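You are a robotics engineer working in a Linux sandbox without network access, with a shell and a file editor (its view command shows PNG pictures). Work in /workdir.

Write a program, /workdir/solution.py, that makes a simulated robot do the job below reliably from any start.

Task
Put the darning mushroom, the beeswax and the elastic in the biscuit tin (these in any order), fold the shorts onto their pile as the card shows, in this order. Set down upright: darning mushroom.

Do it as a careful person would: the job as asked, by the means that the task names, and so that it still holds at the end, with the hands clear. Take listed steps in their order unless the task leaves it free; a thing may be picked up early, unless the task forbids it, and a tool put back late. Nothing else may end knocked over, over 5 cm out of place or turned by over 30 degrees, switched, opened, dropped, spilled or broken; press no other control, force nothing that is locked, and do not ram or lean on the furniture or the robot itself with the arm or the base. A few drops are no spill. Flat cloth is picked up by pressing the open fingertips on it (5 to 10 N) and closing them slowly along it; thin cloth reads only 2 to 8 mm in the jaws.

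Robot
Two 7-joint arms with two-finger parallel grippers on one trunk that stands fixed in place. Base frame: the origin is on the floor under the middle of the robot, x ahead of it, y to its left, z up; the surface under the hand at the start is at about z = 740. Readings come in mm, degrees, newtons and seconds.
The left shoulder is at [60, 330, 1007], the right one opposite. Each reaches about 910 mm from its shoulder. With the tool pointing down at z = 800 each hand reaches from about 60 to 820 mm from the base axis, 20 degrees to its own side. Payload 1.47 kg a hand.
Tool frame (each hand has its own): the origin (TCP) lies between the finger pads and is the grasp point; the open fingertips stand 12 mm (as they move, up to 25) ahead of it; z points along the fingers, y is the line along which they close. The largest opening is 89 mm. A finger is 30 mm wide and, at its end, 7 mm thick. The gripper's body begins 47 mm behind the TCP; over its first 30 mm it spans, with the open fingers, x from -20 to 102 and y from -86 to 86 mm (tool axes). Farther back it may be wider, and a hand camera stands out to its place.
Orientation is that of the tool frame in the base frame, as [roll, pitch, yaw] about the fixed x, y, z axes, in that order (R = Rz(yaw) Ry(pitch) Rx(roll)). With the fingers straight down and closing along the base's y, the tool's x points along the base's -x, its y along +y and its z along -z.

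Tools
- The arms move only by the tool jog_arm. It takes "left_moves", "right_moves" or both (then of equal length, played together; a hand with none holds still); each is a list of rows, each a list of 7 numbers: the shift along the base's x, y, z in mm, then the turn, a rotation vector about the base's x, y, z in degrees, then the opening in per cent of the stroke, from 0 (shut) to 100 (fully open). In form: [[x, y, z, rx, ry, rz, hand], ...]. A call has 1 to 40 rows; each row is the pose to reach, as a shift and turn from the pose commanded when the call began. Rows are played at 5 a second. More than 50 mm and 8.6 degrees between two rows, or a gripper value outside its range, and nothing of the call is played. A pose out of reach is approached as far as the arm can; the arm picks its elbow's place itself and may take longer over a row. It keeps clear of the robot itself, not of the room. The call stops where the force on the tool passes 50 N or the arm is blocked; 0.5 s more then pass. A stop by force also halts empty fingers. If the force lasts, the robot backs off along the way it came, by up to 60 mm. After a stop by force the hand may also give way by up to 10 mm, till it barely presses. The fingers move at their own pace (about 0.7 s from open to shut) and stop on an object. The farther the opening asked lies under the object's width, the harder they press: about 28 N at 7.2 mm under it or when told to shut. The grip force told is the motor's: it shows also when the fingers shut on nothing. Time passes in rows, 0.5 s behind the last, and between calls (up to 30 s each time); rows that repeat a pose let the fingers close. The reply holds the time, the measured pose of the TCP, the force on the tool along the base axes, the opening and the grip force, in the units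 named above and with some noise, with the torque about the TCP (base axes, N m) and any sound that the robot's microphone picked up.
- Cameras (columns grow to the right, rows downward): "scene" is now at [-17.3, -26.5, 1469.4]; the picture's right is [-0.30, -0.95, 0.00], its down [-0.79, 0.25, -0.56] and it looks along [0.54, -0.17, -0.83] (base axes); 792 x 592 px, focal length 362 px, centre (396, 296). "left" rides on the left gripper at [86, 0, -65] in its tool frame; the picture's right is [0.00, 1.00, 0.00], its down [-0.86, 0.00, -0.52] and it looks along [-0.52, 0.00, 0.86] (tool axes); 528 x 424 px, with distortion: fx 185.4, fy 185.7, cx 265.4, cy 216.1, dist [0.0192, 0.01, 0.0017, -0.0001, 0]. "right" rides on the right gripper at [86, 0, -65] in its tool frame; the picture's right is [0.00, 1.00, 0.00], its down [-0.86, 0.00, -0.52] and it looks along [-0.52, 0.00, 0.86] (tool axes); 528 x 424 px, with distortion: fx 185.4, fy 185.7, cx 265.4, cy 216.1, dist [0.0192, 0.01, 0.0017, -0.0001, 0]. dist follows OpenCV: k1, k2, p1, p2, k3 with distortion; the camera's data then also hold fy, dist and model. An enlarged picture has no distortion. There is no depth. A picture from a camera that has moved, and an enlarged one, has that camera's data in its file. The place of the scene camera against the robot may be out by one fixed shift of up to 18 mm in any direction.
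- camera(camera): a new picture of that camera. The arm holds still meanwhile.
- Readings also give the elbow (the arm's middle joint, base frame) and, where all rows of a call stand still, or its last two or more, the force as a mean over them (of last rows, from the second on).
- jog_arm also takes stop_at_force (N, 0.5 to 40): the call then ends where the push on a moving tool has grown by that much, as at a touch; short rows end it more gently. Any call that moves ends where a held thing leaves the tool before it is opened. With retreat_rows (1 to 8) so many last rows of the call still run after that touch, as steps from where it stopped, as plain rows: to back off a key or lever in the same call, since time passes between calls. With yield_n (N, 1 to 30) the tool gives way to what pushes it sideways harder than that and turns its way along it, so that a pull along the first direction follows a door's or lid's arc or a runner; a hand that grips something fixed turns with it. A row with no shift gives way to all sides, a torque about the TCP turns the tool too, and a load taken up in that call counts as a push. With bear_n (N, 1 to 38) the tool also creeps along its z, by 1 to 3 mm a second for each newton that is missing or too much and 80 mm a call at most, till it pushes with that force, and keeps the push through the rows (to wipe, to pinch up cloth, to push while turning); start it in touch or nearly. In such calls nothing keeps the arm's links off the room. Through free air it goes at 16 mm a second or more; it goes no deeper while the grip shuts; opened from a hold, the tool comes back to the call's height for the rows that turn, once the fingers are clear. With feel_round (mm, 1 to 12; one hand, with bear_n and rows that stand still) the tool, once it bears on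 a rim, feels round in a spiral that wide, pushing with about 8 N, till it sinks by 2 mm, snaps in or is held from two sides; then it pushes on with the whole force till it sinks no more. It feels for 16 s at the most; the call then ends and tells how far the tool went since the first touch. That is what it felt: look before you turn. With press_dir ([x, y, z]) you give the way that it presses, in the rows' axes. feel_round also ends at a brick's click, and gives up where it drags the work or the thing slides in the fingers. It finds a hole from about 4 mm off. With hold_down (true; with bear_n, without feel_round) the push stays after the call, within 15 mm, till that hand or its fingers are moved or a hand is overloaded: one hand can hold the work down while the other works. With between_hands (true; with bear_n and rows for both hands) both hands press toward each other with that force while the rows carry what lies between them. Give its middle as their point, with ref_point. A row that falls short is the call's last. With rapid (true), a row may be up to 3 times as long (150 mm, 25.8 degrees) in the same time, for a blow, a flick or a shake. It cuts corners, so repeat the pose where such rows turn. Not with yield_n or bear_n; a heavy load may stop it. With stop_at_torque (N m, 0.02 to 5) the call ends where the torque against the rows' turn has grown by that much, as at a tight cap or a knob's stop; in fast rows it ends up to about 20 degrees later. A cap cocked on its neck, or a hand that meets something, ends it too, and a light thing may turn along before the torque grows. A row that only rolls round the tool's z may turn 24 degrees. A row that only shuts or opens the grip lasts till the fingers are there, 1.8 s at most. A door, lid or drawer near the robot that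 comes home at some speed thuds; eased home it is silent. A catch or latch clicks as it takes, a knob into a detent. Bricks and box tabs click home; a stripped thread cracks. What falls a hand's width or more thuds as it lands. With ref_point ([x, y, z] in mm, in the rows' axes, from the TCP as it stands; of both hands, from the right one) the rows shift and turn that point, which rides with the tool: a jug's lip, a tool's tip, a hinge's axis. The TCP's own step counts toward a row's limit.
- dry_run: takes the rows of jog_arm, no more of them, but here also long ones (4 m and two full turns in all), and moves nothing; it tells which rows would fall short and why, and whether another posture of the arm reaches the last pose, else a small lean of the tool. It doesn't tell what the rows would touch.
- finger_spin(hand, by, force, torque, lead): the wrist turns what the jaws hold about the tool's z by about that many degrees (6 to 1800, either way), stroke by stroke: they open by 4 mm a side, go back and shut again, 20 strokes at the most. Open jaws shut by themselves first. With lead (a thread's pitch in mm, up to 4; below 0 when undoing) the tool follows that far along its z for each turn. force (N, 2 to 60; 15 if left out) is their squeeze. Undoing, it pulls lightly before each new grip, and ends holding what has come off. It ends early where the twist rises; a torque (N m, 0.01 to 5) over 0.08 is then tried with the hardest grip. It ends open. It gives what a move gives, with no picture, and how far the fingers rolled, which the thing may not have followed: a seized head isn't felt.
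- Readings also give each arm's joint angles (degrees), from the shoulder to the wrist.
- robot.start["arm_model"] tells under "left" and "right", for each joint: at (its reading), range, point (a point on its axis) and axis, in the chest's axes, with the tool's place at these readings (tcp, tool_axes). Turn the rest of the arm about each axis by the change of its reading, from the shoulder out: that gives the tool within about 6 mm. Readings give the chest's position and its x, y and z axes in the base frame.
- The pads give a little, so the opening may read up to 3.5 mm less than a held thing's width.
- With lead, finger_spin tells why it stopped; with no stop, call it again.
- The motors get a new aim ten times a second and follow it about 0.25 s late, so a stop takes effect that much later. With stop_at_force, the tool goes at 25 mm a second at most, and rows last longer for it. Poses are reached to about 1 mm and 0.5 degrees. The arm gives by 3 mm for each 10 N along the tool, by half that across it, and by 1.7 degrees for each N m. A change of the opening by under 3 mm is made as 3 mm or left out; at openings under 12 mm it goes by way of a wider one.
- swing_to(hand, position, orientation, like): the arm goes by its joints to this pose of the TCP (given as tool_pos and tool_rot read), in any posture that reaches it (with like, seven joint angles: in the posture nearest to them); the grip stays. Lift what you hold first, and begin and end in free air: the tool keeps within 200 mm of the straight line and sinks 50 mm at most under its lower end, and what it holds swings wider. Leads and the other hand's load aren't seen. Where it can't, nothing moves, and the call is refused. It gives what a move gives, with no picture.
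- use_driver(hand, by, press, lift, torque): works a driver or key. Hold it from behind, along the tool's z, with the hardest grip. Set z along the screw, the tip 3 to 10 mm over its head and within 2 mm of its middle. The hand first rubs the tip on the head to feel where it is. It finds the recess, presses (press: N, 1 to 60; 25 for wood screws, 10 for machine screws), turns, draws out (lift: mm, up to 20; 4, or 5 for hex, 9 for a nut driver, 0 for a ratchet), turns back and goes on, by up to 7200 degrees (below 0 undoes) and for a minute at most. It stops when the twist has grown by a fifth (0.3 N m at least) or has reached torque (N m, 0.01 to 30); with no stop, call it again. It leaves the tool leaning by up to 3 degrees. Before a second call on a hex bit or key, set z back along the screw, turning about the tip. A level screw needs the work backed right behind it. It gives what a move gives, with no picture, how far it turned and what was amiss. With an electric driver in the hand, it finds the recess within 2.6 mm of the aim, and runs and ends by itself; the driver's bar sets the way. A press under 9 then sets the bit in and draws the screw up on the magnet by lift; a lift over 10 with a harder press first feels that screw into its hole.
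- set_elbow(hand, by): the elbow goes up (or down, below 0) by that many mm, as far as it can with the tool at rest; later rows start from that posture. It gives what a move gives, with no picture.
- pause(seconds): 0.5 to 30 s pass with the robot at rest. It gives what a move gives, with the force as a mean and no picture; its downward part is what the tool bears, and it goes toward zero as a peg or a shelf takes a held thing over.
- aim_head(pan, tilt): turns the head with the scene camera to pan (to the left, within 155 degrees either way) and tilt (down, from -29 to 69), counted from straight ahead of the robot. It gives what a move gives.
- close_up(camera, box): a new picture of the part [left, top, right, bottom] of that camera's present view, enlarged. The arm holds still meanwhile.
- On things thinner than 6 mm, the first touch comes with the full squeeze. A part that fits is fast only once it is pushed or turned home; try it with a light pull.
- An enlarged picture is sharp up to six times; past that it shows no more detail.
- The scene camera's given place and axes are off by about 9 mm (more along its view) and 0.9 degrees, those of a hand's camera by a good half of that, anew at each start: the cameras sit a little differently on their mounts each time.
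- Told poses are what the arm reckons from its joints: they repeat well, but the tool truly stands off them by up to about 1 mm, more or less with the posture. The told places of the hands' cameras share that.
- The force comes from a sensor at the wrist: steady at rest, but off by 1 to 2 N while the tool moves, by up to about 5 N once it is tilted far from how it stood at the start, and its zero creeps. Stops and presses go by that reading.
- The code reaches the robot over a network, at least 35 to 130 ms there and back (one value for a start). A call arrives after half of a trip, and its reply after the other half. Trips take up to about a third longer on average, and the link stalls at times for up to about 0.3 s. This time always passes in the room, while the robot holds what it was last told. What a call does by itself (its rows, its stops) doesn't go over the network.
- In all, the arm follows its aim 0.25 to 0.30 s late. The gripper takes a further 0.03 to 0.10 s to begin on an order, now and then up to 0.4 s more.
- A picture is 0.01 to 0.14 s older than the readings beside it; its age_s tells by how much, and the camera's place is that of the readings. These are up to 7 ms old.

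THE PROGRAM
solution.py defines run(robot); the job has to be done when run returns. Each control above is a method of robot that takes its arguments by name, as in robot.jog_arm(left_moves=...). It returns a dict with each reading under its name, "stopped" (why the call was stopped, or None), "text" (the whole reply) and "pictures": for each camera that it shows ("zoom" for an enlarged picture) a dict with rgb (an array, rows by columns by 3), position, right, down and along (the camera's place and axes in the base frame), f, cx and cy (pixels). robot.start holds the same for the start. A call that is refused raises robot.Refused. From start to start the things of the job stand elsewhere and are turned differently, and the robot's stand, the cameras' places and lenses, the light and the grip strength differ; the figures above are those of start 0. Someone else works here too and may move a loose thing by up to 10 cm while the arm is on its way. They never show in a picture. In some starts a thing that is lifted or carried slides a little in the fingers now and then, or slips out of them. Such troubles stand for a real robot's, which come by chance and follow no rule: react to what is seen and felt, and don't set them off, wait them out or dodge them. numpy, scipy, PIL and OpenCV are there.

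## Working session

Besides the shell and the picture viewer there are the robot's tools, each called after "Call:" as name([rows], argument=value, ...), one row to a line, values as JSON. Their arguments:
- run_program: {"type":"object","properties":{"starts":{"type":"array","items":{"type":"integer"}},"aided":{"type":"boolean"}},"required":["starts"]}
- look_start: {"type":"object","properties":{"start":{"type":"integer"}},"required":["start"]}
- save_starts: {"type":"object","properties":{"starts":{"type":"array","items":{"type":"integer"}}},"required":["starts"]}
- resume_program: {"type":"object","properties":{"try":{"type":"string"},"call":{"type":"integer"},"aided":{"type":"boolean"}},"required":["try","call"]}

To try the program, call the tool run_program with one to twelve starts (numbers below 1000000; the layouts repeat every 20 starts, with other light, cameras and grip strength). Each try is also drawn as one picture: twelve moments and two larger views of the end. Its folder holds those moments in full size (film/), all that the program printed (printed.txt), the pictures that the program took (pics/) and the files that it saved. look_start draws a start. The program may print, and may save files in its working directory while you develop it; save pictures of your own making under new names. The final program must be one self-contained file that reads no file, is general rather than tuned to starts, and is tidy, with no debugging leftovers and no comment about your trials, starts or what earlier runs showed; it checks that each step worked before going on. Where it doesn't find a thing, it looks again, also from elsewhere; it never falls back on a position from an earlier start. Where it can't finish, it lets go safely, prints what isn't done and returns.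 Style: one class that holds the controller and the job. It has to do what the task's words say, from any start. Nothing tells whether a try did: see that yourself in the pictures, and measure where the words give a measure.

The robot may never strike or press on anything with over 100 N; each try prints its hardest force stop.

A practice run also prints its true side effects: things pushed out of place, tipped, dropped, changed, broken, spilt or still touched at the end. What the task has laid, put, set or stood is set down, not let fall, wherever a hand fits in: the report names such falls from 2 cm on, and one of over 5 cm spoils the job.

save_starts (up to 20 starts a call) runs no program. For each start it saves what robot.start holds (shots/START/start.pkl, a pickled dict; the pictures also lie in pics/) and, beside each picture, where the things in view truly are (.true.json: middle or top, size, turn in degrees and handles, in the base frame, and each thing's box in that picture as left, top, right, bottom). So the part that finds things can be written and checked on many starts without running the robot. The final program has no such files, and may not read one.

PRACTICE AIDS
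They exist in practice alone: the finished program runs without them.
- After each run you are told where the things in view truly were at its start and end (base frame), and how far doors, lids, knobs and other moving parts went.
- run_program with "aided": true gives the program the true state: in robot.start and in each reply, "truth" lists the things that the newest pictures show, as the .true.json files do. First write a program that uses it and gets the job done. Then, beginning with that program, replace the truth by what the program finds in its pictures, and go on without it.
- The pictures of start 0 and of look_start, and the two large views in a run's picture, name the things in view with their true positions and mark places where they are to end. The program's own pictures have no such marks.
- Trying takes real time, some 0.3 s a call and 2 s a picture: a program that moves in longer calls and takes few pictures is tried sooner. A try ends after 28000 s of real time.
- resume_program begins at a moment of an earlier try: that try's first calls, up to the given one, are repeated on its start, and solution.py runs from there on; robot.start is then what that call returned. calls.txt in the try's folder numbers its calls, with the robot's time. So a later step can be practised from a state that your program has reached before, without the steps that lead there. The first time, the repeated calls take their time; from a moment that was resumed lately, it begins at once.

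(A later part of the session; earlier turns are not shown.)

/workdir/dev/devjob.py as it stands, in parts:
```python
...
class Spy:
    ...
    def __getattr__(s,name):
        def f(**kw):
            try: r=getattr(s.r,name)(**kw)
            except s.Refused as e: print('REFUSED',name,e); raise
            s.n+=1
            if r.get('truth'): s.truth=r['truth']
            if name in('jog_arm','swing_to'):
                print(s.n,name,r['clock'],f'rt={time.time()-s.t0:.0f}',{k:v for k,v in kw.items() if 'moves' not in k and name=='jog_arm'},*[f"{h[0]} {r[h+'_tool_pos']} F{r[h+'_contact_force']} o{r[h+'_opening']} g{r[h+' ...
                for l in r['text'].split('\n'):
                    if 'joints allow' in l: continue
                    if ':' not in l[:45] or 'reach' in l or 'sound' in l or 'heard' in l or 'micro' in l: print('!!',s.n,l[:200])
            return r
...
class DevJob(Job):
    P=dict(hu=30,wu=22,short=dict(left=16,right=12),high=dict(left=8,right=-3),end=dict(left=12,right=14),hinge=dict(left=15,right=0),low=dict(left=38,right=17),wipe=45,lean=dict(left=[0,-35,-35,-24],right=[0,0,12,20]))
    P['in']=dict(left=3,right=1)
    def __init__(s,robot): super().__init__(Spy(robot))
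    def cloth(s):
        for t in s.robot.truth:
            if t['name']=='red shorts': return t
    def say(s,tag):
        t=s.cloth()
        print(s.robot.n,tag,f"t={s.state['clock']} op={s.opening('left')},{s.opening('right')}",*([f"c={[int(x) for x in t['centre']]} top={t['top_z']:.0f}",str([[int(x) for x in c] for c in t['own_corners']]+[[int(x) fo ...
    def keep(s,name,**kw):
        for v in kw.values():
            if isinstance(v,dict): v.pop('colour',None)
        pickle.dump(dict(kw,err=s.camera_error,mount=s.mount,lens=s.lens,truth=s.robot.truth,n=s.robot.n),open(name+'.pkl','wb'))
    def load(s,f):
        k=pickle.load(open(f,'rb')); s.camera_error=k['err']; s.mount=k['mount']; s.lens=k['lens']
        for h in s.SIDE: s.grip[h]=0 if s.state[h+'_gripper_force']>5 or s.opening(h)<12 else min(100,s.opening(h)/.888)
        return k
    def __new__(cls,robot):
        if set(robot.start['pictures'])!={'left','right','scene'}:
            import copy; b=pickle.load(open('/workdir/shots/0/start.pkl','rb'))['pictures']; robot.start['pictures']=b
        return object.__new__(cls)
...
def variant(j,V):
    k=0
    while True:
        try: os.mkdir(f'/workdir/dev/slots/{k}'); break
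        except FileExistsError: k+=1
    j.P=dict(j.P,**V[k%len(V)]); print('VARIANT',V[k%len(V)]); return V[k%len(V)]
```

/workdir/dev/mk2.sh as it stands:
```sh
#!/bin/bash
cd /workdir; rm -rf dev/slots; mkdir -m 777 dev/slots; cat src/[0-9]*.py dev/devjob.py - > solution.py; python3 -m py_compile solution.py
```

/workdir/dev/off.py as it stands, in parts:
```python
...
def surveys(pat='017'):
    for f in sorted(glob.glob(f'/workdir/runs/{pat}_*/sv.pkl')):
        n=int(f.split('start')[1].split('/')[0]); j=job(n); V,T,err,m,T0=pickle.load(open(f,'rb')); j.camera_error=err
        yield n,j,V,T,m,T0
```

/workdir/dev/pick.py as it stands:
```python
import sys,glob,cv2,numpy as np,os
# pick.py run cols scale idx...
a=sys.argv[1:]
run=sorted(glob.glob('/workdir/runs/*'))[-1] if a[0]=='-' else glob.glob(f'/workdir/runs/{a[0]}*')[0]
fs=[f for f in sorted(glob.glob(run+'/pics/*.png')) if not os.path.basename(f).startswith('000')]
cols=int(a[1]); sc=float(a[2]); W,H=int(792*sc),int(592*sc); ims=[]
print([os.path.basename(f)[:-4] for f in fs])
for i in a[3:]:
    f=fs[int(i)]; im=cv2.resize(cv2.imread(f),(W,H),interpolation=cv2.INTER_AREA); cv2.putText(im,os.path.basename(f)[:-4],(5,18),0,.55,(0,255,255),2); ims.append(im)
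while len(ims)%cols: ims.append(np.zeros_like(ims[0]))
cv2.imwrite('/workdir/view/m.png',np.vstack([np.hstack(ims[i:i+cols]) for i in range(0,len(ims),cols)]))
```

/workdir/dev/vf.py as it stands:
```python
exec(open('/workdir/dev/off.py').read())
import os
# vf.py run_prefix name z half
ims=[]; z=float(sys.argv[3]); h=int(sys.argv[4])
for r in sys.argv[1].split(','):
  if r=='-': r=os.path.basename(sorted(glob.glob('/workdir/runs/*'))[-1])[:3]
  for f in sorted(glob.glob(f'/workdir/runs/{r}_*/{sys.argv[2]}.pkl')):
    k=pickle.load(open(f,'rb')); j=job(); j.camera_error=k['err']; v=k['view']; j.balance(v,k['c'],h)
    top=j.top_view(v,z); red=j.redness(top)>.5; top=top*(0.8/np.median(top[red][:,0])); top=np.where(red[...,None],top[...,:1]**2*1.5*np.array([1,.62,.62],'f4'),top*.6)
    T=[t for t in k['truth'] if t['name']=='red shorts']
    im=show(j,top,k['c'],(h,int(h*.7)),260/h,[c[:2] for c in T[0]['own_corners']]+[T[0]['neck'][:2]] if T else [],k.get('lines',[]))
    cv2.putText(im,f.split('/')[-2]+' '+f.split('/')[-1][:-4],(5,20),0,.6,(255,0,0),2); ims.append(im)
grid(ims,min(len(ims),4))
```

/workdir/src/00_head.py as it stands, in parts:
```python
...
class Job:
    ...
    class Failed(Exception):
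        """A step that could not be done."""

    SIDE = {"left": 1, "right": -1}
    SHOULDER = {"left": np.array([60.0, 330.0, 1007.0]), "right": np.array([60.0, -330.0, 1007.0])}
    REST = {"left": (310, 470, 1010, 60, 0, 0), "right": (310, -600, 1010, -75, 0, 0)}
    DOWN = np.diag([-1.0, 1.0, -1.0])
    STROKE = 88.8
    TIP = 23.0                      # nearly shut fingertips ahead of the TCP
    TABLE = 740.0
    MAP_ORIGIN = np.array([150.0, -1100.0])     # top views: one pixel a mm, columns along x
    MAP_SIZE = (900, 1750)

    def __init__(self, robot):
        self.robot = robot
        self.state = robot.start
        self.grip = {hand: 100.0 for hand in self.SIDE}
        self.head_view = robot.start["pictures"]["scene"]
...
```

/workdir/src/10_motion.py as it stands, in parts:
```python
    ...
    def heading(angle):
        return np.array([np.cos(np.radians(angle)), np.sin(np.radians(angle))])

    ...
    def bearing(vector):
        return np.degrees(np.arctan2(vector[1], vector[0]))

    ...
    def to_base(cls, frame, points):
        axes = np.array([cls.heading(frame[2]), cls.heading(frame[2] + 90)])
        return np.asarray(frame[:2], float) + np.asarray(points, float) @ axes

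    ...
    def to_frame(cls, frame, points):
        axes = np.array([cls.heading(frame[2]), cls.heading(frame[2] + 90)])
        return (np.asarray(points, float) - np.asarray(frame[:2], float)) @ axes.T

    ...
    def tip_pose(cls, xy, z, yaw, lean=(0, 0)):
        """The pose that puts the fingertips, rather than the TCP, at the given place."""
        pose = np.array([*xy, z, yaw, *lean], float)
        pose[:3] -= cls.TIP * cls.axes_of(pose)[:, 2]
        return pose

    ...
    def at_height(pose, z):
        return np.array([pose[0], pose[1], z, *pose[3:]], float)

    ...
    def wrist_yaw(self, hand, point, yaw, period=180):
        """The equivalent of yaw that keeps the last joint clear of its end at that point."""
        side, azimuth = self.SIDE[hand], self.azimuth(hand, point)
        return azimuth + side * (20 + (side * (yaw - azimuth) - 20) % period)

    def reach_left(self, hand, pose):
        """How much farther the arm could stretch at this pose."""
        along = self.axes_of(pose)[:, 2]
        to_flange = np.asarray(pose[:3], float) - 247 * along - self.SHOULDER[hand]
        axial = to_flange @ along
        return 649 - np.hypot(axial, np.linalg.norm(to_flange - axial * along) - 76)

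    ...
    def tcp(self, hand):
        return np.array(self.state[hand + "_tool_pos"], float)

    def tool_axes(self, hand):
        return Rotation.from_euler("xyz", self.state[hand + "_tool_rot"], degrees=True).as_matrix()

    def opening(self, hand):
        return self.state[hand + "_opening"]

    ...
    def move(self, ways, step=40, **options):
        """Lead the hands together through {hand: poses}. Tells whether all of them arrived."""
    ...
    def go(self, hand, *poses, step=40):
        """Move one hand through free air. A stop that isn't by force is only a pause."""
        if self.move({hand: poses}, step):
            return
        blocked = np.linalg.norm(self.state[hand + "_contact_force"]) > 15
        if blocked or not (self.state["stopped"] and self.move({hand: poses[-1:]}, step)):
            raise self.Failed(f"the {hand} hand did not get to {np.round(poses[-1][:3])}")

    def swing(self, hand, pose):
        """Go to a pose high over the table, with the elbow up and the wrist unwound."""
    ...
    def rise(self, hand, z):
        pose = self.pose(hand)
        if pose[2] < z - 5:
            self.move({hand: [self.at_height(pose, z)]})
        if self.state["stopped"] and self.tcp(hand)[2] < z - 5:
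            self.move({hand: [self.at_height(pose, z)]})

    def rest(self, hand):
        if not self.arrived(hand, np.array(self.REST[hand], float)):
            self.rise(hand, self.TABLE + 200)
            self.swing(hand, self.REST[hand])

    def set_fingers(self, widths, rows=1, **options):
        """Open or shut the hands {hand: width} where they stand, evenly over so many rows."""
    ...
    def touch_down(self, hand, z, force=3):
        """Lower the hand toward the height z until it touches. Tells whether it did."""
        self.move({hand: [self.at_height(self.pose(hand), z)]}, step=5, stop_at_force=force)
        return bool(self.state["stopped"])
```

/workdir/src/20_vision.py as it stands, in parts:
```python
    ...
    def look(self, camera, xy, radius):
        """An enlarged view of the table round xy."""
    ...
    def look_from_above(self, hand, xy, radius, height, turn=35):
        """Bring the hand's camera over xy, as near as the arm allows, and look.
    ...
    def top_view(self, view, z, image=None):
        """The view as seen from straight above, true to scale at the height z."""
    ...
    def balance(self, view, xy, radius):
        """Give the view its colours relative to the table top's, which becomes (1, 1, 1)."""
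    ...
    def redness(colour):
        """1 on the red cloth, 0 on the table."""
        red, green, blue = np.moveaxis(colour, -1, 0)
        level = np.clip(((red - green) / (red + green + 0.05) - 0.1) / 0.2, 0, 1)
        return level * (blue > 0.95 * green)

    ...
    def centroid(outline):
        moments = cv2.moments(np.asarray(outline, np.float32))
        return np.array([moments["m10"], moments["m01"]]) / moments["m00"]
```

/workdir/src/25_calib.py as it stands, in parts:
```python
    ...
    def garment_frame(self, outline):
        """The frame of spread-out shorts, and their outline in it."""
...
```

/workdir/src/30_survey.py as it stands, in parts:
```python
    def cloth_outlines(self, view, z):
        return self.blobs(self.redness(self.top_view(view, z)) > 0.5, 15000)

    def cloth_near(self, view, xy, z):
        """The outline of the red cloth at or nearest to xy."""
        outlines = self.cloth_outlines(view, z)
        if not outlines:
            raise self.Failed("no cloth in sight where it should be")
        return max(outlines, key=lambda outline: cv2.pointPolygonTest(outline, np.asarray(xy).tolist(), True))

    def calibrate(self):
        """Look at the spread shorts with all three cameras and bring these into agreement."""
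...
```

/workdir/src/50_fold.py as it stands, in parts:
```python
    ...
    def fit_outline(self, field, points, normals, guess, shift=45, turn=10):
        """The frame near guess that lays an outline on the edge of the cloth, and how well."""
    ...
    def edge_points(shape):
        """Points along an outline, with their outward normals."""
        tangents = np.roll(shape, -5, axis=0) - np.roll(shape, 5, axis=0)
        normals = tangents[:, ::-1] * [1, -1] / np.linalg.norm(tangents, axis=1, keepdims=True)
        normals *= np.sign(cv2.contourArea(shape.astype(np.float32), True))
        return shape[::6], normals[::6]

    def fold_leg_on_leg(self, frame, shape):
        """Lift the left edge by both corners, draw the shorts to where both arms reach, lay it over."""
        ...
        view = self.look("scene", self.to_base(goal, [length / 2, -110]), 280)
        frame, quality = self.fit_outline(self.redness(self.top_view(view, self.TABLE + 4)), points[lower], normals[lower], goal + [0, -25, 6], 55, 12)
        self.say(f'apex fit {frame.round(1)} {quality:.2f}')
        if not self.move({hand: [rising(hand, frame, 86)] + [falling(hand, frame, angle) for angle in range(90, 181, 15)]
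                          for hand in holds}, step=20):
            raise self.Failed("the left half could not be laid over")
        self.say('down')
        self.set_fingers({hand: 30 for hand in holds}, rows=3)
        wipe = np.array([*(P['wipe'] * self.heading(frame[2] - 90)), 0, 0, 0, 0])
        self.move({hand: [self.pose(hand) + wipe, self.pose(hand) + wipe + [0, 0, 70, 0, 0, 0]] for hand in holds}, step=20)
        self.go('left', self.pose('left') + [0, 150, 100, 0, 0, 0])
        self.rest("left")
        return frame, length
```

View /workdir/view/o.png

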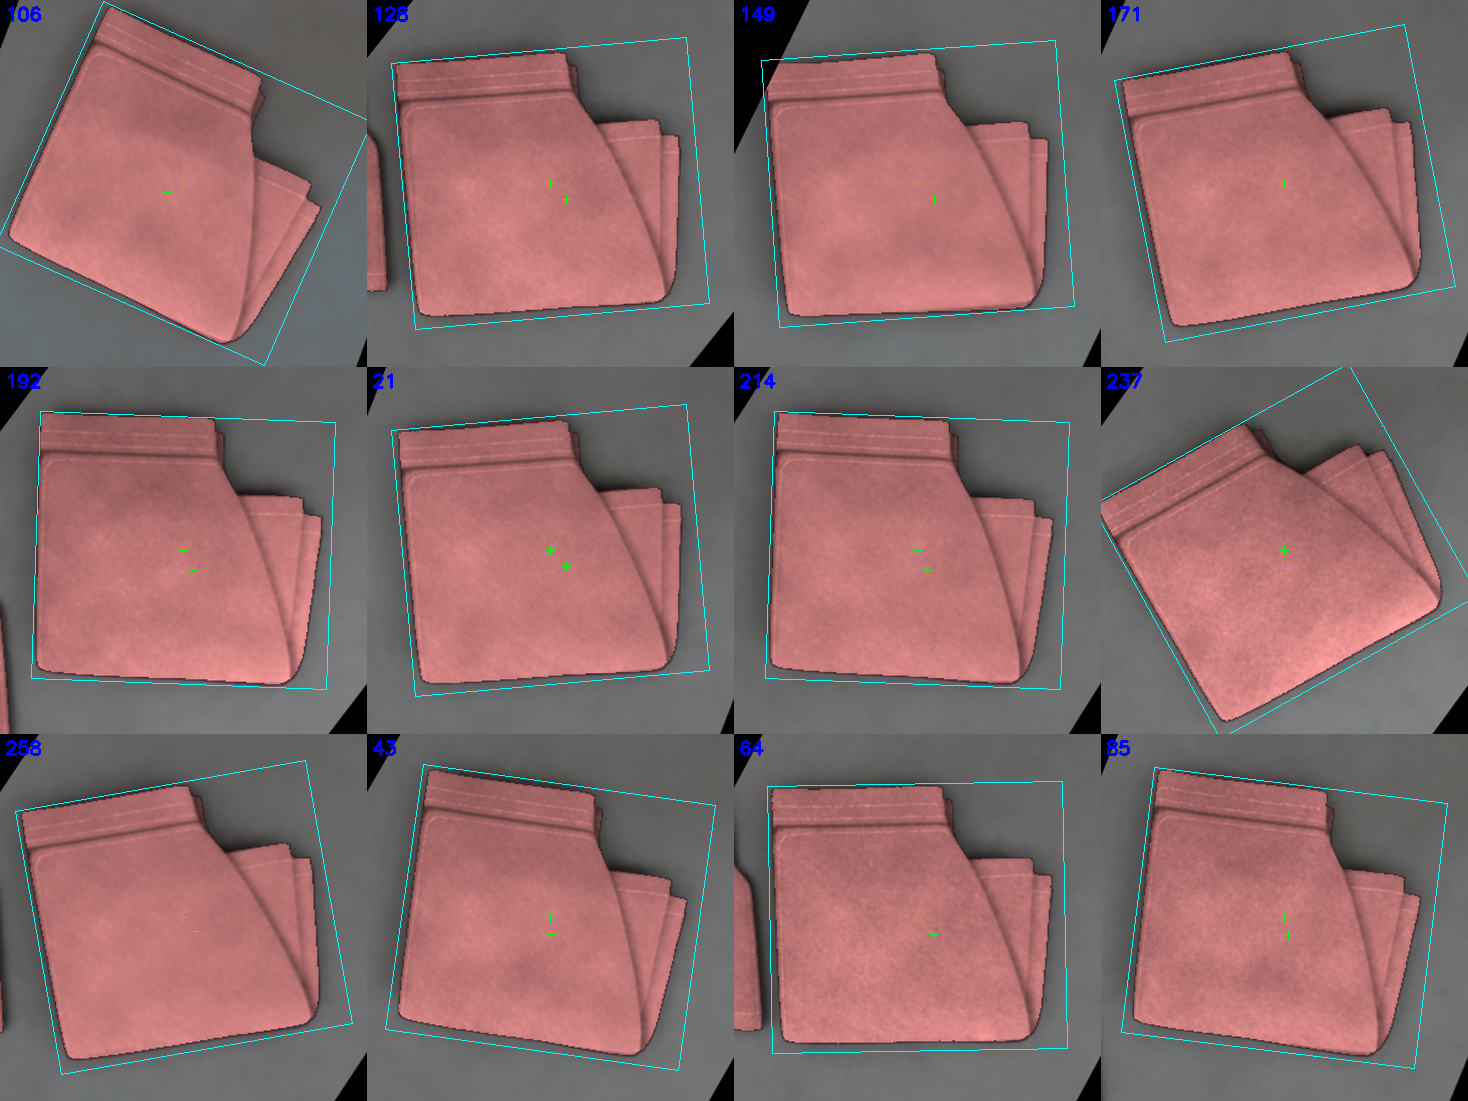

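```bash
cd /workdir && cat > src/55_pile.py <<'E'
    def pile_frame(self, outline):
        """The frame of folded shorts, at the waistband's corner on the long fold, and their outline in it."""
        corners = cv2.boxPoints(cv2.minAreaRect(outline))
        notch = min(corners, key=lambda corner: cv2.pointPolygonTest(outline, corner.tolist(), True))
        yaw = self.bearing(notch - corners.mean(axis=0)) + 45
        sides = [self.bearing(side) for side in corners - np.roll(corners, 1, axis=0)]
        frame = np.array([*corners.mean(axis=0), max(sides, key=lambda side: np.cos(np.radians(side - yaw)))])
        for _ in range(3):
            u, v = self.to_frame(frame, outline).T
            fold = (v > v.max() - 25) & (u > u.min() + 30) & (u < u.max() - 30)
            band = (u > u.max() - 25) & (v > v.max() - 115) & (v < v.max() - 30)
            slope, offset = np.polyfit(u[fold], v[fold], 1)
            top = np.median(u[band])
            frame = np.array([*self.to_base(frame, [top, offset + slope * top]), frame[2] + np.degrees(np.arctan(slope))])
        return frame, self.to_frame(frame, outline)

    @staticmethod
    def packet_length(shape):
        near = shape[(shape[:, 0] < shape[:, 0].min() + 30) & (abs(shape[:, 1] + 100) < 70)]
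        return -np.median(near[:, 0])

    def find_pile(self, shorts):
        """The pile's frame and outline. The spread shorts, with their middle at shorts, are passed over."""
        for offset in ((0, -400), (-120, -560), (150, -560), (150, -250)):
            view = self.look_from_above("right", shorts + offset, 300, 380, 90)
            found = [outline for outline in self.cloth_outlines(view, self.PILE_TOP)
                     if cv2.contourArea(outline) < 70000 and np.linalg.norm(self.centroid(outline) - shorts) > 250]
            if found:
                middle = self.centroid(found[0])
                view = self.look_from_above("right", middle, 210, 330, 90)
                return self.pile_frame(self.cloth_near(view, middle, self.PILE_TOP))
        raise self.Failed("the pile was not found")

    def fold_onto_pile(self, frame, length, seam, pile, pile_length):
        """Lift the halved shorts by the line of the second fold and lay them down, hems first."""
        P = self.P
        yaw = self.wrist_yaw("right", self.to_base(pile, [0, -100]), pile[2] - 90) - pile[2]
        xy = self.to_base(frame, [length - P['a'], seam - P['b']])
        pinch = self.tip_pose(xy, self.TABLE + 8, frame[2] + yaw)
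        self.swing("right", self.at_height(pinch, self.TABLE + 150))
        self.pinch({"right": pinch}, P['w'], P['f'])
        self.say('pinch2')

        def held(u, height, lean):
            for forward in range(int(lean), 50, 3):
                pose = self.tip_pose(self.to_base(pile, [u, -P['b'] + P['dv']]), self.PILE_TOP + height, pile[2] + yaw + P['turn'],
                                     forward * self.heading(pile[2]))
                if self.reach_left("right", pose) >= 20:
                    break
            return pose

        hang = P['a'] - P['tuck']
        lifted = self.at_height(pinch, self.PILE_TOP + hang + 70)
        self.go("right", lifted, step=20)
        self.go("right", held(P['over'], hang + 45, 0), step=30)
        self.say('hang')
        span = pile_length - P['d'] + P['over']
        self.go("right", *[held(P['over'] - span * np.sin(np.radians(angle)), max(hang * np.cos(np.radians(angle)), P['e']),
                                P['lean2'] * min(1, angle / 60)) for angle in range(0, 91, 10)], step=15)
        self.say('laid')
        self.set_fingers({"right": P['open']}, rows=3)
        pose = self.pose("right")
        back = np.append(-45 * self.tool_axes("right")[:, 2], [0, 0, 0])
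        self.go("right", pose + back, pose + back + [0, 0, 60, 0, 0, 0], step=20)

E
sed -i 's/^    TABLE = 740.0/    TABLE = 740.0\n    PILE_TOP = 768.0/' src/00_head.py
python3 - <<'E'
p='/workdir/dev/devjob.py'; s=open(p).read()
s=s.replace("short=dict(left=16,right=12)","short=dict(left=34,right=20)").replace("hinge=dict(left=15,right=0)","hinge=dict(left=-5,right=0)")
s=s.replace("    P['in']=","    P.update(a=195,b=95,w=53,f=8,dv=0,turn=0,tuck=22,over=15,d=15,e=22,lean2=42,open=25)\n    P['in']=")
open(p,'w').write(s)
E
cat > /tmp/a.py <<'E'
exec(open('/workdir/dev/off.py').read())
for n,j,V,T,m,T0 in surveys():
    P=[t for t in T['pile2'] if t['name'].startswith('folded')]; c=np.array(P[0]['centre'][:2]); o=[]
    for k in ('pile1','pile2'):
        v=V[k]; j.balance(v,c,180); f,s=j.pile_frame(j.cloth_near(v,c,768)); o+=[j.to_frame(f,c),round(f[2]-P[0]['yaw']-90,1),round(j.packet_length(s)),round(s[:,1].min())]
    print(n,*o)
E
python3 /tmp/a.py
cat > dev/r_f2.py <<'E'
def main(j):
    variant(j,[{},dict(lean2=0),dict(w=40),dict(w=70)])
    m=j.calibrate()
    pile,ps=j.find_pile(m); pl=j.packet_length(ps); j.rest('right')
    frame,shape=j.garment_frame(j.cloth_near(j.look('scene',m,340),m,744))
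    frame,length=j.fold_leg_on_leg(frame,shape)
    c=j.to_base(frame,[length/2,-110])
    v=j.look_from_above('right',c,250,380,110); j.say('fold1')
    points,normals=j.edge_points(shape); lower=points[:,1]<-40
    frame,q=j.fit_outline(j.redness(j.top_view(v,746)),points[lower],normals[lower],frame,20,4)
    s=j.to_frame(frame,j.cloth_near(v,c,748)); seam=np.median(s[(abs(s[:,0]-.68*length)<.2*length)&(s[:,1]>-70),1])
    print('frame',frame.round(1),round(q,2),'seam',seam.round(),'ext',s.min(0).round(),s.max(0).round())
    j.keep('f1',view=v,frame=frame,shape=shape,length=length,c=c,seam=seam,pile=pile,ps=ps)
    j.fold_onto_pile(frame,length,seam,pile,pl)
    final(j,pile,ps,'f2')
E
cat >> dev/devjob.py <<'E'
def final(j,pile,ps,name):
    c=j.to_base(pile,[-105,-110]); v=j.look_from_above('right',c,210,330,90); t=j.cloth()
    s=j.to_frame(pile,j.cloth_near(v,c,780))
    print(j.robot.n,name,'ext',s.min(0).round(),s.max(0).round(),*(['top',t['top_z'],str([[*j.to_frame(pile,p[:2]).astype(int).tolist(),int(p[2])] for p in t['own_corners']+[t['neck']]]).replace(' ','')] if t else []))
    j.keep(name,view=v,c=c,pile=pile,ps=ps,lines=[j.to_base(pile,ps[::4])])
E
dev/mk2.sh < dev/r_f2.py
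```

```text
106 [-105.6 -116.5] -0.0 214 -227 [-105.4 -115.4] -0.2 208 -226
128 [-107.  -118.2] 0.2 208 -226 [-106.2 -117.9] 0.1 208 -225
149 [-103.4 -116.7] 1.1 213 -224 [-104.8 -115.7] 0.9 209 -224
171 [-102.3 -114.7] 0.6 210 -223 [-106.1 -114. ] 0.5 206 -224
192 [-108.5 -118.9] 1.0 214 -232 [-108.6 -119. ] 0.9 213 -231
21 [-103.7 -115.8] 0.1 209 -224 [-105.3 -115.7] 0.1 207 -225
214 [-105.9 -118.6] 0.5 210 -226 [-106.7 -117.9] -0.1 209 -227
237 [-107.2 -116.4] 1.3 209 -227 [-107.5 -115.4] 1.2 208 -228
258 [-107.5 -117.2] 1.1 209 -224 [-106.6 -115.4] 0.5 208 -226
43 [-104.1 -115.8] 0.7 208 -224 [-104.8 -114.3] 0.6 205 -222
64 [-107.  -114.7] 3.0 211 -226 [-107.3 -115.3] 1.3 208 -226
85 [-103.9 -115.7] 0.8 213 -224 [-106.3 -115.6] 0.7 207 -224
```

Call:
run_program(starts=[13,33,53,73], aided=true)

```text
start 13: the program ran to its end; ended at 114 s after 50 calls; force stops 0; side effects: none; picture: runs/018_start13/film.png
truly, at the start (base frame, mm): darning mushroom middle [368.0, 395.0, 768.0], turned 82.0 degrees; biscuit tin top [595.0, 255.0, 744.0], turned -90.0 degrees; beeswax middle [451.0, 305.0, 750.0], turned 122.0 degrees; elastic middle [339.0, 233.0, 753.0], turned 135.0 degrees; red shorts middle [559.0, -130.0, 743.0], its own corners (two of the hem, then the upper outer ends) [[378.0, 110.0, 748.0], [378.0, -370.0, 748.0], [742.0, -278.0, 748.0], [741.0, 15.0, 752.0]], the middle of its top edge [742.0, -130.0, 742.0], 100% lying open; biscuit tin middle [595.0, 255.0, 757.0], turned -90.0 degrees
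truly, at the end (base frame, mm): darning mushroom middle [368.0, 395.0, 768.0], turned 82.0 degrees; biscuit tin top [595.0, 255.0, 744.0], turned -90.0 degrees; beeswax middle [451.0, 305.0, 750.0], turned 122.0 degrees; elastic middle [339.0, 233.0, 753.0], turned 135.0 degrees; red shorts middle [672.0, -486.0, 787.0], its own corners (two of the hem, then the upper outer ends) [[668.0, -492.0, 788.0], [685.0, -357.0, 742.0], [819.0, -405.0, 742.0], [713.0, -484.0, 813.0]], the middle of its top edge [746.0, -485.0, 800.0], 29% lying open; folded red shorts middle [606.0, -533.0, 763.0], turned -114.0 degrees; folded red shorts middle [599.0, -519.0, 747.0], turned -117.0 degrees; biscuit tin middle [595.0, 255.0, 757.0], turned -90.0 degrees
VARIANT {'w': 40}
27 pinched t=52.6 op=7.1,6.3 c=[564, -115, 743] top=758 [[381,106,745],[388,-360,747],[750,-258,746],[740,24,749],[746,-109,742]]
29 apex fit [361.5 -27.2  -1.3] 0.99 t=56.5 op=2.3,3.6 c=[539, -76, 795] top=980 [[367,32,967],[355,-266,746],[717,-184,749],[712,-55,862],[724,-39,746]]
30 down t=63.5 op=2.3,3.6 c=[543, -141, 747] top=776 [[359,-224,757],[355,-266,745],[720,-188,746],[718,-155,755],[727,-47,753]]
37 fold1 t=76.5 op=30.4,30.0 c=[544, -148, 746] top=766 [[367,-286,754],[355,-266,743],[720,-189,744],[722,-187,758],[727,-53,757]]
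frame [361.2 -48.8   0.7] 0.87 seam -4.0 ext [  -3. -237.] [370.  -1.]
42 pinch2 t=91.2 op=30.4,2.7 c=[545, -148, 746] top=773 [[372,-273,756],[358,-264,743],[718,-189,745],[716,-184,764],[723,-58,765]]
44 hang t=98.6 op=30.4,2.7 c=[722, -509, 832] top=994 [[695,-492,826],[686,-357,741],[842,-423,741],[767,-527,812],[766,-513,780]]
45 laid t=105.3 op=30.4,2.7 c=[671, -486, 786] top=831 [[668,-492,788],[685,-357,742],[819,-405,742],[712,-483,813],[745,-484,801]]
50 f2 ext [-206. -217.] [47. 74.] top 831.0 [[-63,-52,788],[-101,77,742],[40,86,742],[-25,-27,813],[4,-15,800]]

start 33: the program ran to its end; ended at 114 s after 50 calls; force stops 0; side effects: none; picture: runs/018_start33/film.png
truly, at the start (base frame, mm): darning mushroom middle [368.0, 395.0, 768.0], turned 82.0 degrees; biscuit tin top [595.0, 255.0, 744.0], turned -90.0 degrees; beeswax middle [451.0, 305.0, 750.0], turned 122.0 degrees; elastic middle [339.0, 233.0, 753.0], turned 135.0 degrees; red shorts middle [559.0, -130.0, 743.0], its own corners (two of the hem, then the upper outer ends) [[378.0, 110.0, 748.0], [378.0, -370.0, 748.0], [742.0, -278.0, 748.0], [741.0, 14.0, 752.0]], the middle of its top edge [742.0, -130.0, 742.0], 100% lying open; biscuit tin middle [595.0, 255.0, 757.0], turned -90.0 degrees
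truly, at the end (base frame, mm): darning mushroom middle [368.0, 395.0, 768.0], turned 82.0 degrees; biscuit tin top [595.0, 255.0, 744.0], turned -90.0 degrees; beeswax middle [451.0, 305.0, 750.0], turned 122.0 degrees; elastic middle [339.0, 233.0, 753.0], turned 135.0 degrees; red shorts middle [597.0, -508.0, 787.0], its own corners (two of the hem, then the upper outer ends) [[573.0, -566.0, 772.0], [616.0, -594.0, 775.0], [686.0, -593.0, 774.0], [680.0, -598.0, 792.0]], the middle of its top edge [743.0, -475.0, 787.0], 28% lying open; folded red shorts middle [606.0, -533.0, 763.0], turned -114.0 degrees; folded red shorts middle [599.0, -520.0, 747.0], turned -117.0 degrees; biscuit tin middle [595.0, 255.0, 757.0], turned -90.0 degrees
VARIANT {'w': 70}
27 pinched t=51.0 op=6.8,6.8 c=[564, -114, 743] top=759 [[380,109,745],[387,-358,747],[749,-258,746],[740,23,751],[746,-109,742]]
29 apex fit [358.4 -24.8  -2. ] 0.99 t=54.9 op=2.3,3.6 c=[536, -78, 795] top=982 [[370,34,968],[348,-265,746],[713,-187,748],[712,-55,862],[719,-41,746]]
30 down t=61.0 op=2.3,3.6 c=[538, -143, 747] top=781 [[356,-221,756],[349,-265,744],[714,-188,745],[712,-157,756],[720,-48,754]]
37 fold1 t=77.8 op=30.4,30.4 c=[534, -157, 746] top=767 [[363,-292,754],[352,-288,742],[714,-188,744],[717,-185,759],[711,-48,754]]
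frame [347.4 -61.1   2.9] 0.82 seam -6.0 ext [  -1. -240.] [370.  -3.]
42 pinch2 t=88.0 op=30.4,9.6 c=[536, -157, 748] top=784 [[389,-281,754],[377,-275,742],[693,-193,745],[694,-190,762],[695,-56,760]]
44 hang t=95.3 op=30.4,8.8 c=[723, -561, 910] top=1010 [[640,-604,840],[661,-610,825],[727,-608,800],[749,-623,813],[774,-493,798]]
45 laid t=101.7 op=30.4,8.3 c=[597, -507, 787] top=822 [[573,-566,772],[616,-594,775],[686,-593,775],[680,-597,794],[743,-475,789]]
50 f2 ext [-222. -218.] [-1.  0.] top 820.0 [[-123,-160,772],[-72,-168,775],[-9,-140,774],[-12,-147,792],[-3,-9,787]]

start 53: the program ran to its end; ended at 110 s after 51 calls; force stops 0; side effects: none; picture: runs/018_start53/film.png
truly, at the start (base frame, mm): darning mushroom middle [368.0, 395.0, 768.0], turned 82.0 degrees; biscuit tin top [595.0, 255.0, 744.0], turned -90.0 degrees; beeswax middle [451.0, 305.0, 750.0], turned 122.0 degrees; elastic middle [339.0, 233.0, 753.0], turned 135.0 degrees; red shorts middle [559.0, -130.0, 743.0], its own corners (two of the hem, then the upper outer ends) [[378.0, 110.0, 748.0], [378.0, -370.0, 748.0], [742.0, -278.0, 748.0], [741.0, 14.0, 752.0]], the middle of its top edge [742.0, -130.0, 742.0], 100% lying open; biscuit tin middle [595.0, 255.0, 757.0], turned -90.0 degrees
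truly, at the end (base frame, mm): darning mushroom middle [368.0, 395.0, 768.0], turned 82.0 degrees; biscuit tin top [595.0, 255.0, 744.0], turned -90.0 degrees; beeswax middle [451.0, 305.0, 750.0], turned 122.0 degrees; elastic middle [339.0, 233.0, 753.0], turned 135.0 degrees; red shorts middle [606.0, -515.0, 785.0], its own corners (two of the hem, then the upper outer ends) [[610.0, -604.0, 772.0], [638.0, -644.0, 767.0], [684.0, -603.0, 774.0], [679.0, -597.0, 801.0]], the middle of its top edge [746.0, -482.0, 787.0], 29% lying open; folded red shorts middle [606.0, -533.0, 763.0], turned -114.0 degrees; folded red shorts middle [599.0, -520.0, 747.0], turned -117.0 degrees; biscuit tin middle [595.0, 255.0, 757.0], turned -90.0 degrees
VARIANT {}
27 pinched t=53.3 op=6.1,4.9 c=[564, -114, 743] top=758 [[381,108,745],[387,-358,747],[749,-258,746],[739,24,749],[746,-110,742]]
29 apex fit [359.3 -20.5  -2.7] 0.98 t=57.0 op=2.3,4.3 c=[537, -75, 796] top=983 [[368,35,969],[348,-260,746],[712,-185,749],[713,-54,861],[721,-41,744]]
30 down t=63.2 op=2.3,4.3 c=[539, -141, 747] top=776 [[354,-219,755],[348,-261,743],[715,-190,745],[712,-156,756],[725,-51,755]]
!! 32 left hand out of reach, approached as far as the arm can: row 1 (row 1: joint 1 at its end (1 is at the shoulder); short by 14.0 mm and 0.0 degrees)
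38 fold1 t=77.0 op=29.9,30.4 c=[539, -144, 746] top=769 [[356,-263,753],[348,-261,742],[715,-190,744],[714,-177,769],[725,-50,754]]
frame [360.3 -30.4  -1.9] 0.93 seam -9.0 ext [  -1. -241.] [371.  -8.]
43 pinch2 t=88.2 op=29.9,10.7 c=[538, -144, 747] top=772 [[369,-239,765],[356,-256,742],[702,-193,745],[699,-184,769],[714,-56,757]]
45 hang t=95.2 op=29.9,6.7 c=[735, -568, 899] top=1005 [[667,-627,826],[703,-641,801],[727,-618,799],[770,-614,815],[808,-510,800]]
46 laid t=101.9 op=29.9,6.1 c=[605, -516, 785] top=806 [[610,-604,772],[638,-643,767],[684,-602,774],[678,-595,802],[744,-483,793]]
51 f2 ext [-221. -219.] [ 4. -2.] top 808.0 [[-74,-179,772],[-32,-204,767],[-6,-148,774],[-13,-145,801],[1,-13,787]]

start 73: the program ran to its end; ended at 109 s after 50 calls; force stops 0; side effects: none; picture: runs/018_start73/film.png
truly, at the start (base frame, mm): darning mushroom middle [368.0, 395.0, 768.0], turned 82.0 degrees; biscuit tin top [595.0, 255.0, 744.0], turned -90.0 degrees; beeswax middle [451.0, 305.0, 750.0], turned 122.0 degrees; elastic middle [339.0, 233.0, 753.0], turned 135.0 degrees; red shorts middle [559.0, -130.0, 743.0], its own corners (two of the hem, then the upper outer ends) [[378.0, 110.0, 748.0], [378.0, -370.0, 748.0], [742.0, -278.0, 748.0], [741.0, 14.0, 752.0]], the middle of its top edge [742.0, -130.0, 742.0], 100% lying open; biscuit tin middle [595.0, 255.0, 757.0], turned -90.0 degrees
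truly, at the end (base frame, mm): darning mushroom middle [368.0, 395.0, 768.0], turned 82.0 degrees; biscuit tin top [595.0, 255.0, 744.0], turned -90.0 degrees; beeswax middle [451.0, 305.0, 750.0], turned 122.0 degrees; elastic middle [339.0, 233.0, 753.0], turned 135.0 degrees; red shorts middle [590.0, -509.0, 783.0], its own corners (two of the hem, then the upper outer ends) [[595.0, -607.0, 772.0], [610.0, -631.0, 784.0], [684.0, -597.0, 774.0], [675.0, -593.0, 798.0]], the middle of its top edge [742.0, -478.0, 790.0], 31% lying open; folded red shorts middle [606.0, -533.0, 763.0], turned -114.0 degrees; folded red shorts middle [599.0, -520.0, 747.0], turned -117.0 degrees; biscuit tin middle [595.0, 255.0, 757.0], turned -90.0 degrees
VARIANT {'lean2': 0}
27 pinched t=53.7 op=2.8,4.8 c=[564, -113, 743] top=762 [[382,108,750],[388,-357,747],[750,-256,746],[740,25,749],[746,-107,742]]
29 apex fit [359.6 -21.2  -2.1] 0.98 t=57.4 op=2.4,4.4 c=[538, -75, 796] top=982 [[366,35,970],[351,-262,746],[714,-184,749],[712,-55,862],[723,-39,746]]
30 down t=64.3 op=2.4,4.4 c=[541, -140, 747] top=775 [[357,-224,754],[351,-261,743],[717,-187,746],[716,-153,756],[726,-47,753]]
!! 32 left hand out of reach, approached as far as the arm can: row 1 (row 1: joint 1 at its end (1 is at the shoulder); short by 16.0 mm and 0.0 degrees)
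38 fold1 t=78.7 op=30.4,30.4 c=[541, -143, 746] top=770 [[362,-264,756],[350,-261,742],[717,-188,745],[718,-174,768],[726,-46,752]]
frame [359.2 -29.6  -1.5] 0.81 seam -9.0 ext [  -1. -246.] [370.  -8.]
43 pinch2 t=89.8 op=30.4,10.4 c=[545, -143, 748] top=778 [[378,-255,756],[366,-251,742],[709,-189,745],[703,-180,768],[717,-55,763]]
45 hang t=97.2 op=30.4,7.6 c=[725, -561, 904] top=1009 [[667,-621,827],[696,-622,812],[710,-601,792],[746,-600,809],[794,-501,801]]
46 laid t=103.4 op=30.4,7.6 c=[590, -509, 783] top=822 [[596,-606,772],[610,-630,784],[684,-596,775],[674,-593,798],[742,-478,790]]
50 f2 ext [-230. -223.] [0. 1.] top 818.0 [[-85,-188,772],[-61,-204,784],[-7,-144,774],[-17,-144,798],[-1,-11,790]]
```

```bash
cd /workdir && python3 dev/vf.py - f1 748 230; cp view/o.png /tmp/1.png; sed -i 's/(h,int(h\*.7)),260\/h/(h,hw),182\/hw/; s/^for r in sys/hw=160\nfor r in sys/' dev/vf.py;  python3 dev/vf.py - f1 748 210; cp view/o.png /tmp/1.png; python3 dev/vf.py - f2 780 160; python3 -c "
import cv2,numpy as np
cv2.imwrite('/workdir/view/o.png',np.vstack([cv2.imread('/tmp/1.png'),cv2.imread('/workdir/view/o.png')]))"
```

```text
(no output)
```

View /workdir/view/o.png

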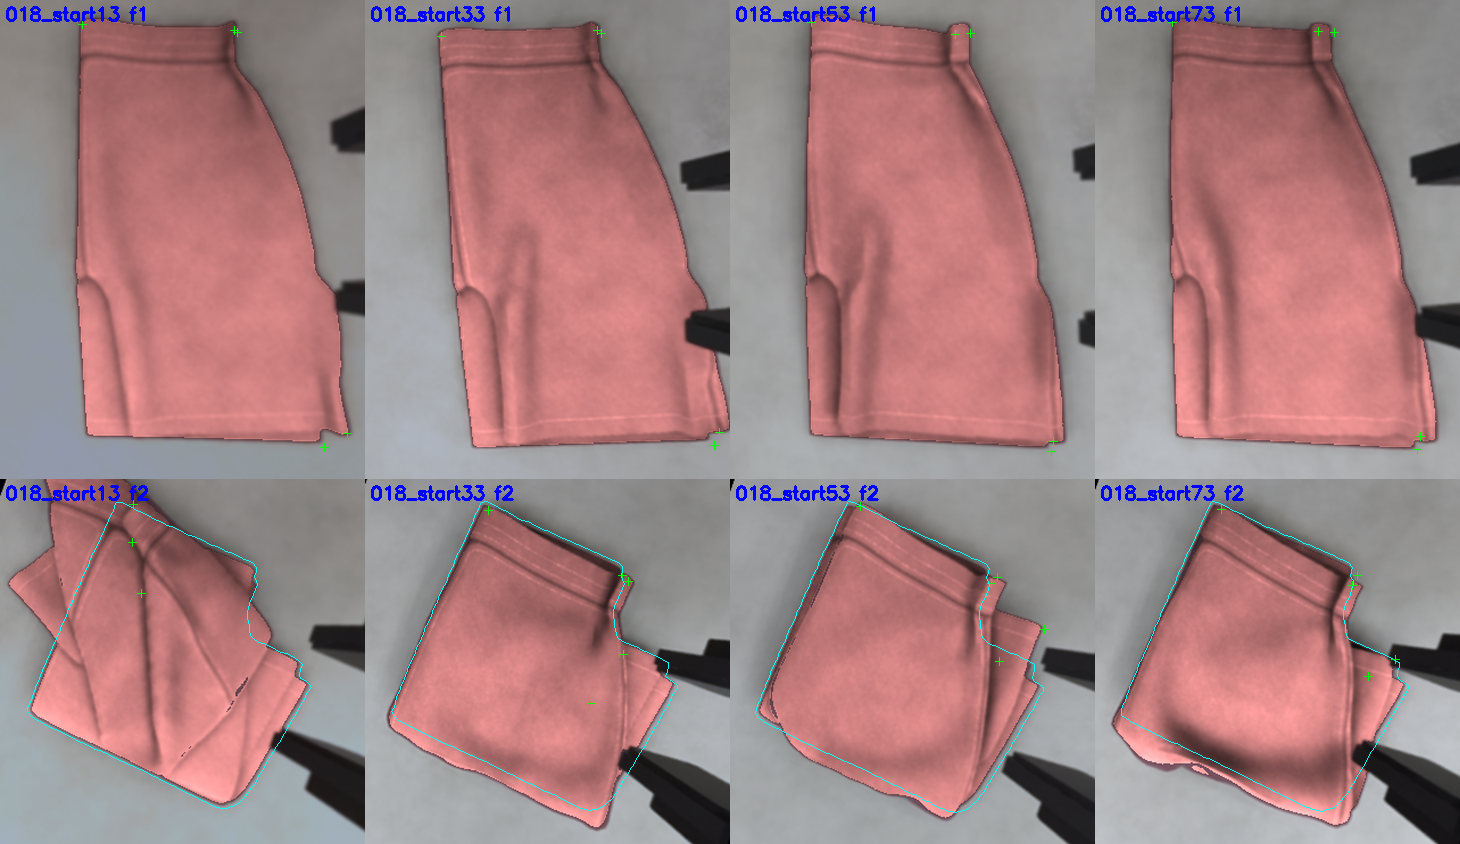

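```bash
cd /workdir && cat >> dev/devjob.py <<'E'
def side(j,pile,which=0):
    if which==0: p=np.array([*j.to_base(pile,[-120,110]),840,pile[2]-90,*(42*j.heading(pile[2]-90))])
    else: p=np.array([*j.to_base(pile,[-270,-110]),850,pile[2]-60,*(42*j.heading(pile[2]-10))])
    j.rise('right',900); j.go('right',j.at_height(p,900),p)
    j.look('right',j.to_base(pile,[-105,-110]),125); j.rise('right',900)
E
cat > /tmp/r.py <<'E'
def main(j):
    k=j.load('/workdir/runs/018_start33/f2.pkl'); pile=k['pile']; ps=k['ps']
    side(j,pile)
    j.grip['right']=70
    for f in (10,25,36):
      for v in (-45,-165):
        p=j.tip_pose(j.to_base(pile,[-195,v]),830,pile[2])
        p[3]=j.wrist_yaw('right',p,pile[2]); 
        j.go('right',j.at_height(p,880),p)
        j.touch_down('right',770,f); z=j.tcp('right')[2]; F=j.state['right_contact_force']
        j.rise('right',870); print(f,v,z,F,j.cloth()['top_z'])
      side(j,pile)
    final(j,pile,ps,'f2')
E
dev/mk2.sh < /tmp/r.py
```

```text
(no output)
```

Call:
resume_program(try="018_start33", call=50, aided=true)

```text
start 33: the program ran to its end; ended at 188 s after 37 calls; force stops 0; side effects: none; picture: runs/019_start33/film.png
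truly, at the start (base frame, mm): darning mushroom middle [368.0, 395.0, 768.0], turned 82.0 degrees; biscuit tin top [595.0, 255.0, 744.0], turned -90.0 degrees; beeswax middle [451.0, 305.0, 750.0], turned 122.0 degrees; elastic middle [339.0, 233.0, 753.0], turned 135.0 degrees; red shorts middle [559.0, -130.0, 743.0], its own corners (two of the hem, then the upper outer ends) [[378.0, 110.0, 748.0], [378.0, -370.0, 748.0], [742.0, -278.0, 748.0], [741.0, 14.0, 752.0]], the middle of its top edge [742.0, -130.0, 742.0], 100% lying open; biscuit tin middle [595.0, 255.0, 757.0], turned -90.0 degrees
truly, at the end (base frame, mm): darning mushroom middle [368.0, 395.0, 768.0], turned 82.0 degrees; biscuit tin top [595.0, 255.0, 744.0], turned -90.0 degrees; beeswax middle [451.0, 305.0, 750.0], turned 122.0 degrees; elastic middle [339.0, 233.0, 753.0], turned 135.0 degrees; red shorts middle [589.0, -511.0, 785.0], its own corners (two of the hem, then the upper outer ends) [[569.0, -575.0, 772.0], [615.0, -599.0, 772.0], [680.0, -593.0, 774.0], [674.0, -598.0, 791.0]], the middle of its top edge [734.0, -474.0, 789.0], 28% lying open; folded red shorts middle [606.0, -534.0, 763.0], turned -114.0 degrees; folded red shorts middle [599.0, -520.0, 747.0], turned -117.0 degrees; biscuit tin middle [595.0, 255.0, 757.0], turned -90.0 degrees
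10 -45 800.9 [-0.1, 0.5, 5.1] 820.0
10 -165 799.0 [-0.1, -0.4, 3.9] 814.0
25 -45 797.5 [-1.8, 0.2, 6.5] 814.0
25 -165 793.6 [-0.9, 1.4, 4.1] 814.0
36 -45 793.3 [-2.0, 1.0, 6.8] 815.0
36 -165 784.7 [-5.4, -2.2, 24.5] 817.0
37 f2 ext [-228. -219.] [-2. -3.] top 817.0 [[-123,-170,772],[-71,-173,772],[-14,-142,774],[-18,-149,791],[-12,-11,789]]
```

```bash
cd /workdir && python3 dev/pick.py - 2 0.85 -5 -4 -3 -2 >/dev/null
```

```text
(no output)
```

View /workdir/view/m.png

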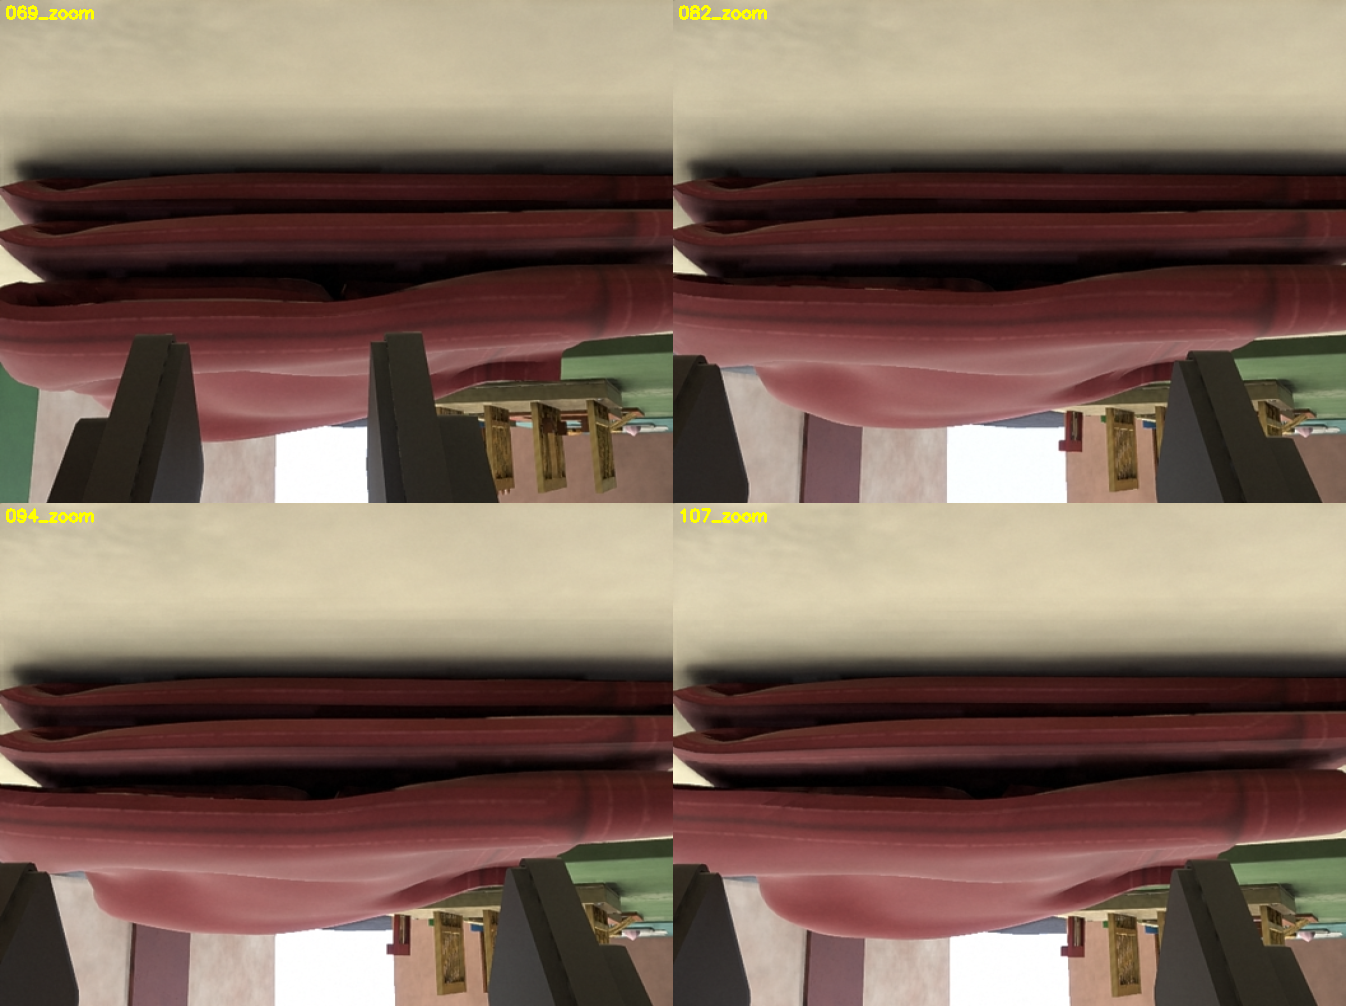

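```bash
cd /workdir && python3 - <<'E'
p='src/50_fold.py'; s=open(p).read()
a=s.index("        wipe = np.array"); b=s.index("        self.go('left', self.pose('left')")
s=s[:a]+'''        wipe = np.array([*(P['wipe'] * self.heading(frame[2] - 90)), 0, 0, 0, 0])
        starts = {hand: self.pose(hand) + [0, 0, P['wz'][hand], 0, 0, 0] for hand in holds}
        self.move({hand: [start, start + wipe] for hand, start in starts.items()}, step=20)
        for hand in ('right', 'left'):
            self.rise(hand, self.TABLE + 110)
'''+s[b:]
open(p,'w').write(s)
p='src/55_pile.py'; s=open(p).read()
a=s.index("        span = "); b=s.index("        self.say('laid')")
s=s[:a]+'''        end = P['d'] - pile_length
        span = min(P['over'] - end, hang + P['taut'])
        self.go("right", *[held(P['over'] - span * np.sin(np.radians(angle)), max(hang * np.cos(np.radians(angle)), P['e']),
                                P['lean2'] * min(1, angle / 60)) for angle in range(0, 91, 10)], held(end, P['e'], P['lean2']), step=15)
'''+s[b:]
open(p,'w').write(s)
p='dev/devjob.py'; s=open(p).read()
s=s.replace("w=53,","w=58,taut=60,wz=dict(left=10,right=0),")
s=s.replace("""{[int(j) for j in r[h+'_joint angles']]}" for""","""{[int(j) for j in r[h+'_joint angles']]} e{[int(j) for j in r[h+'_elbow']]}" for""")
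s=s.replace("""    def say(s,tag):
        t=s.cloth()
""","""    QUIET=('pinched','apex','down','hang','laid')
    def say(s,tag):
        t=s.cloth()
        if tag.startswith(s.QUIET): return print(s.robot.n,tag,s.opening('left'),s.opening('right'),t,file=s.robot.log)
""")
open(p,'w').write(s)
p='dev/r_f2.py'; s=open(p).read()
s=s.replace("    print('frame'","    length=np.median(s[(s[:,0]>s[:,0].max()-25)&(abs(s[:,1]+65)<35),0])\n    print(round(length),'frame'").replace("v=j.look_from_above('right',c,250,380,110)","v=j.look_from_above('right',c,250,400,110)").replace("j.cloth_near(v,c,748)","j.cloth_near(v,c,752)")
s=s.replace("[{},dict(lean2=0),dict(w=40),dict(w=70)]","[{},dict(over=60,taut=20),dict(b=115),dict(lean2=25,e=12)]")
open(p,'w').write(s)
E
cat > dev/v12.sh <<'E'
#!/bin/bash
cd /workdir; python3 dev/vf.py ${1:--} f1 748 210; cp view/o.png /tmp/1.png; python3 dev/vf.py ${1:--} f2 780 160; python3 -c "
import cv2,numpy as np
cv2.imwrite('/workdir/view/o.png',np.vstack([cv2.imread('/tmp/1.png'),cv2.imread('/workdir/view/o.png')]))"
E
chmod +x dev/v12.sh; dev/mk2.sh < dev/r_f2.py
```

```text
(no output)
```

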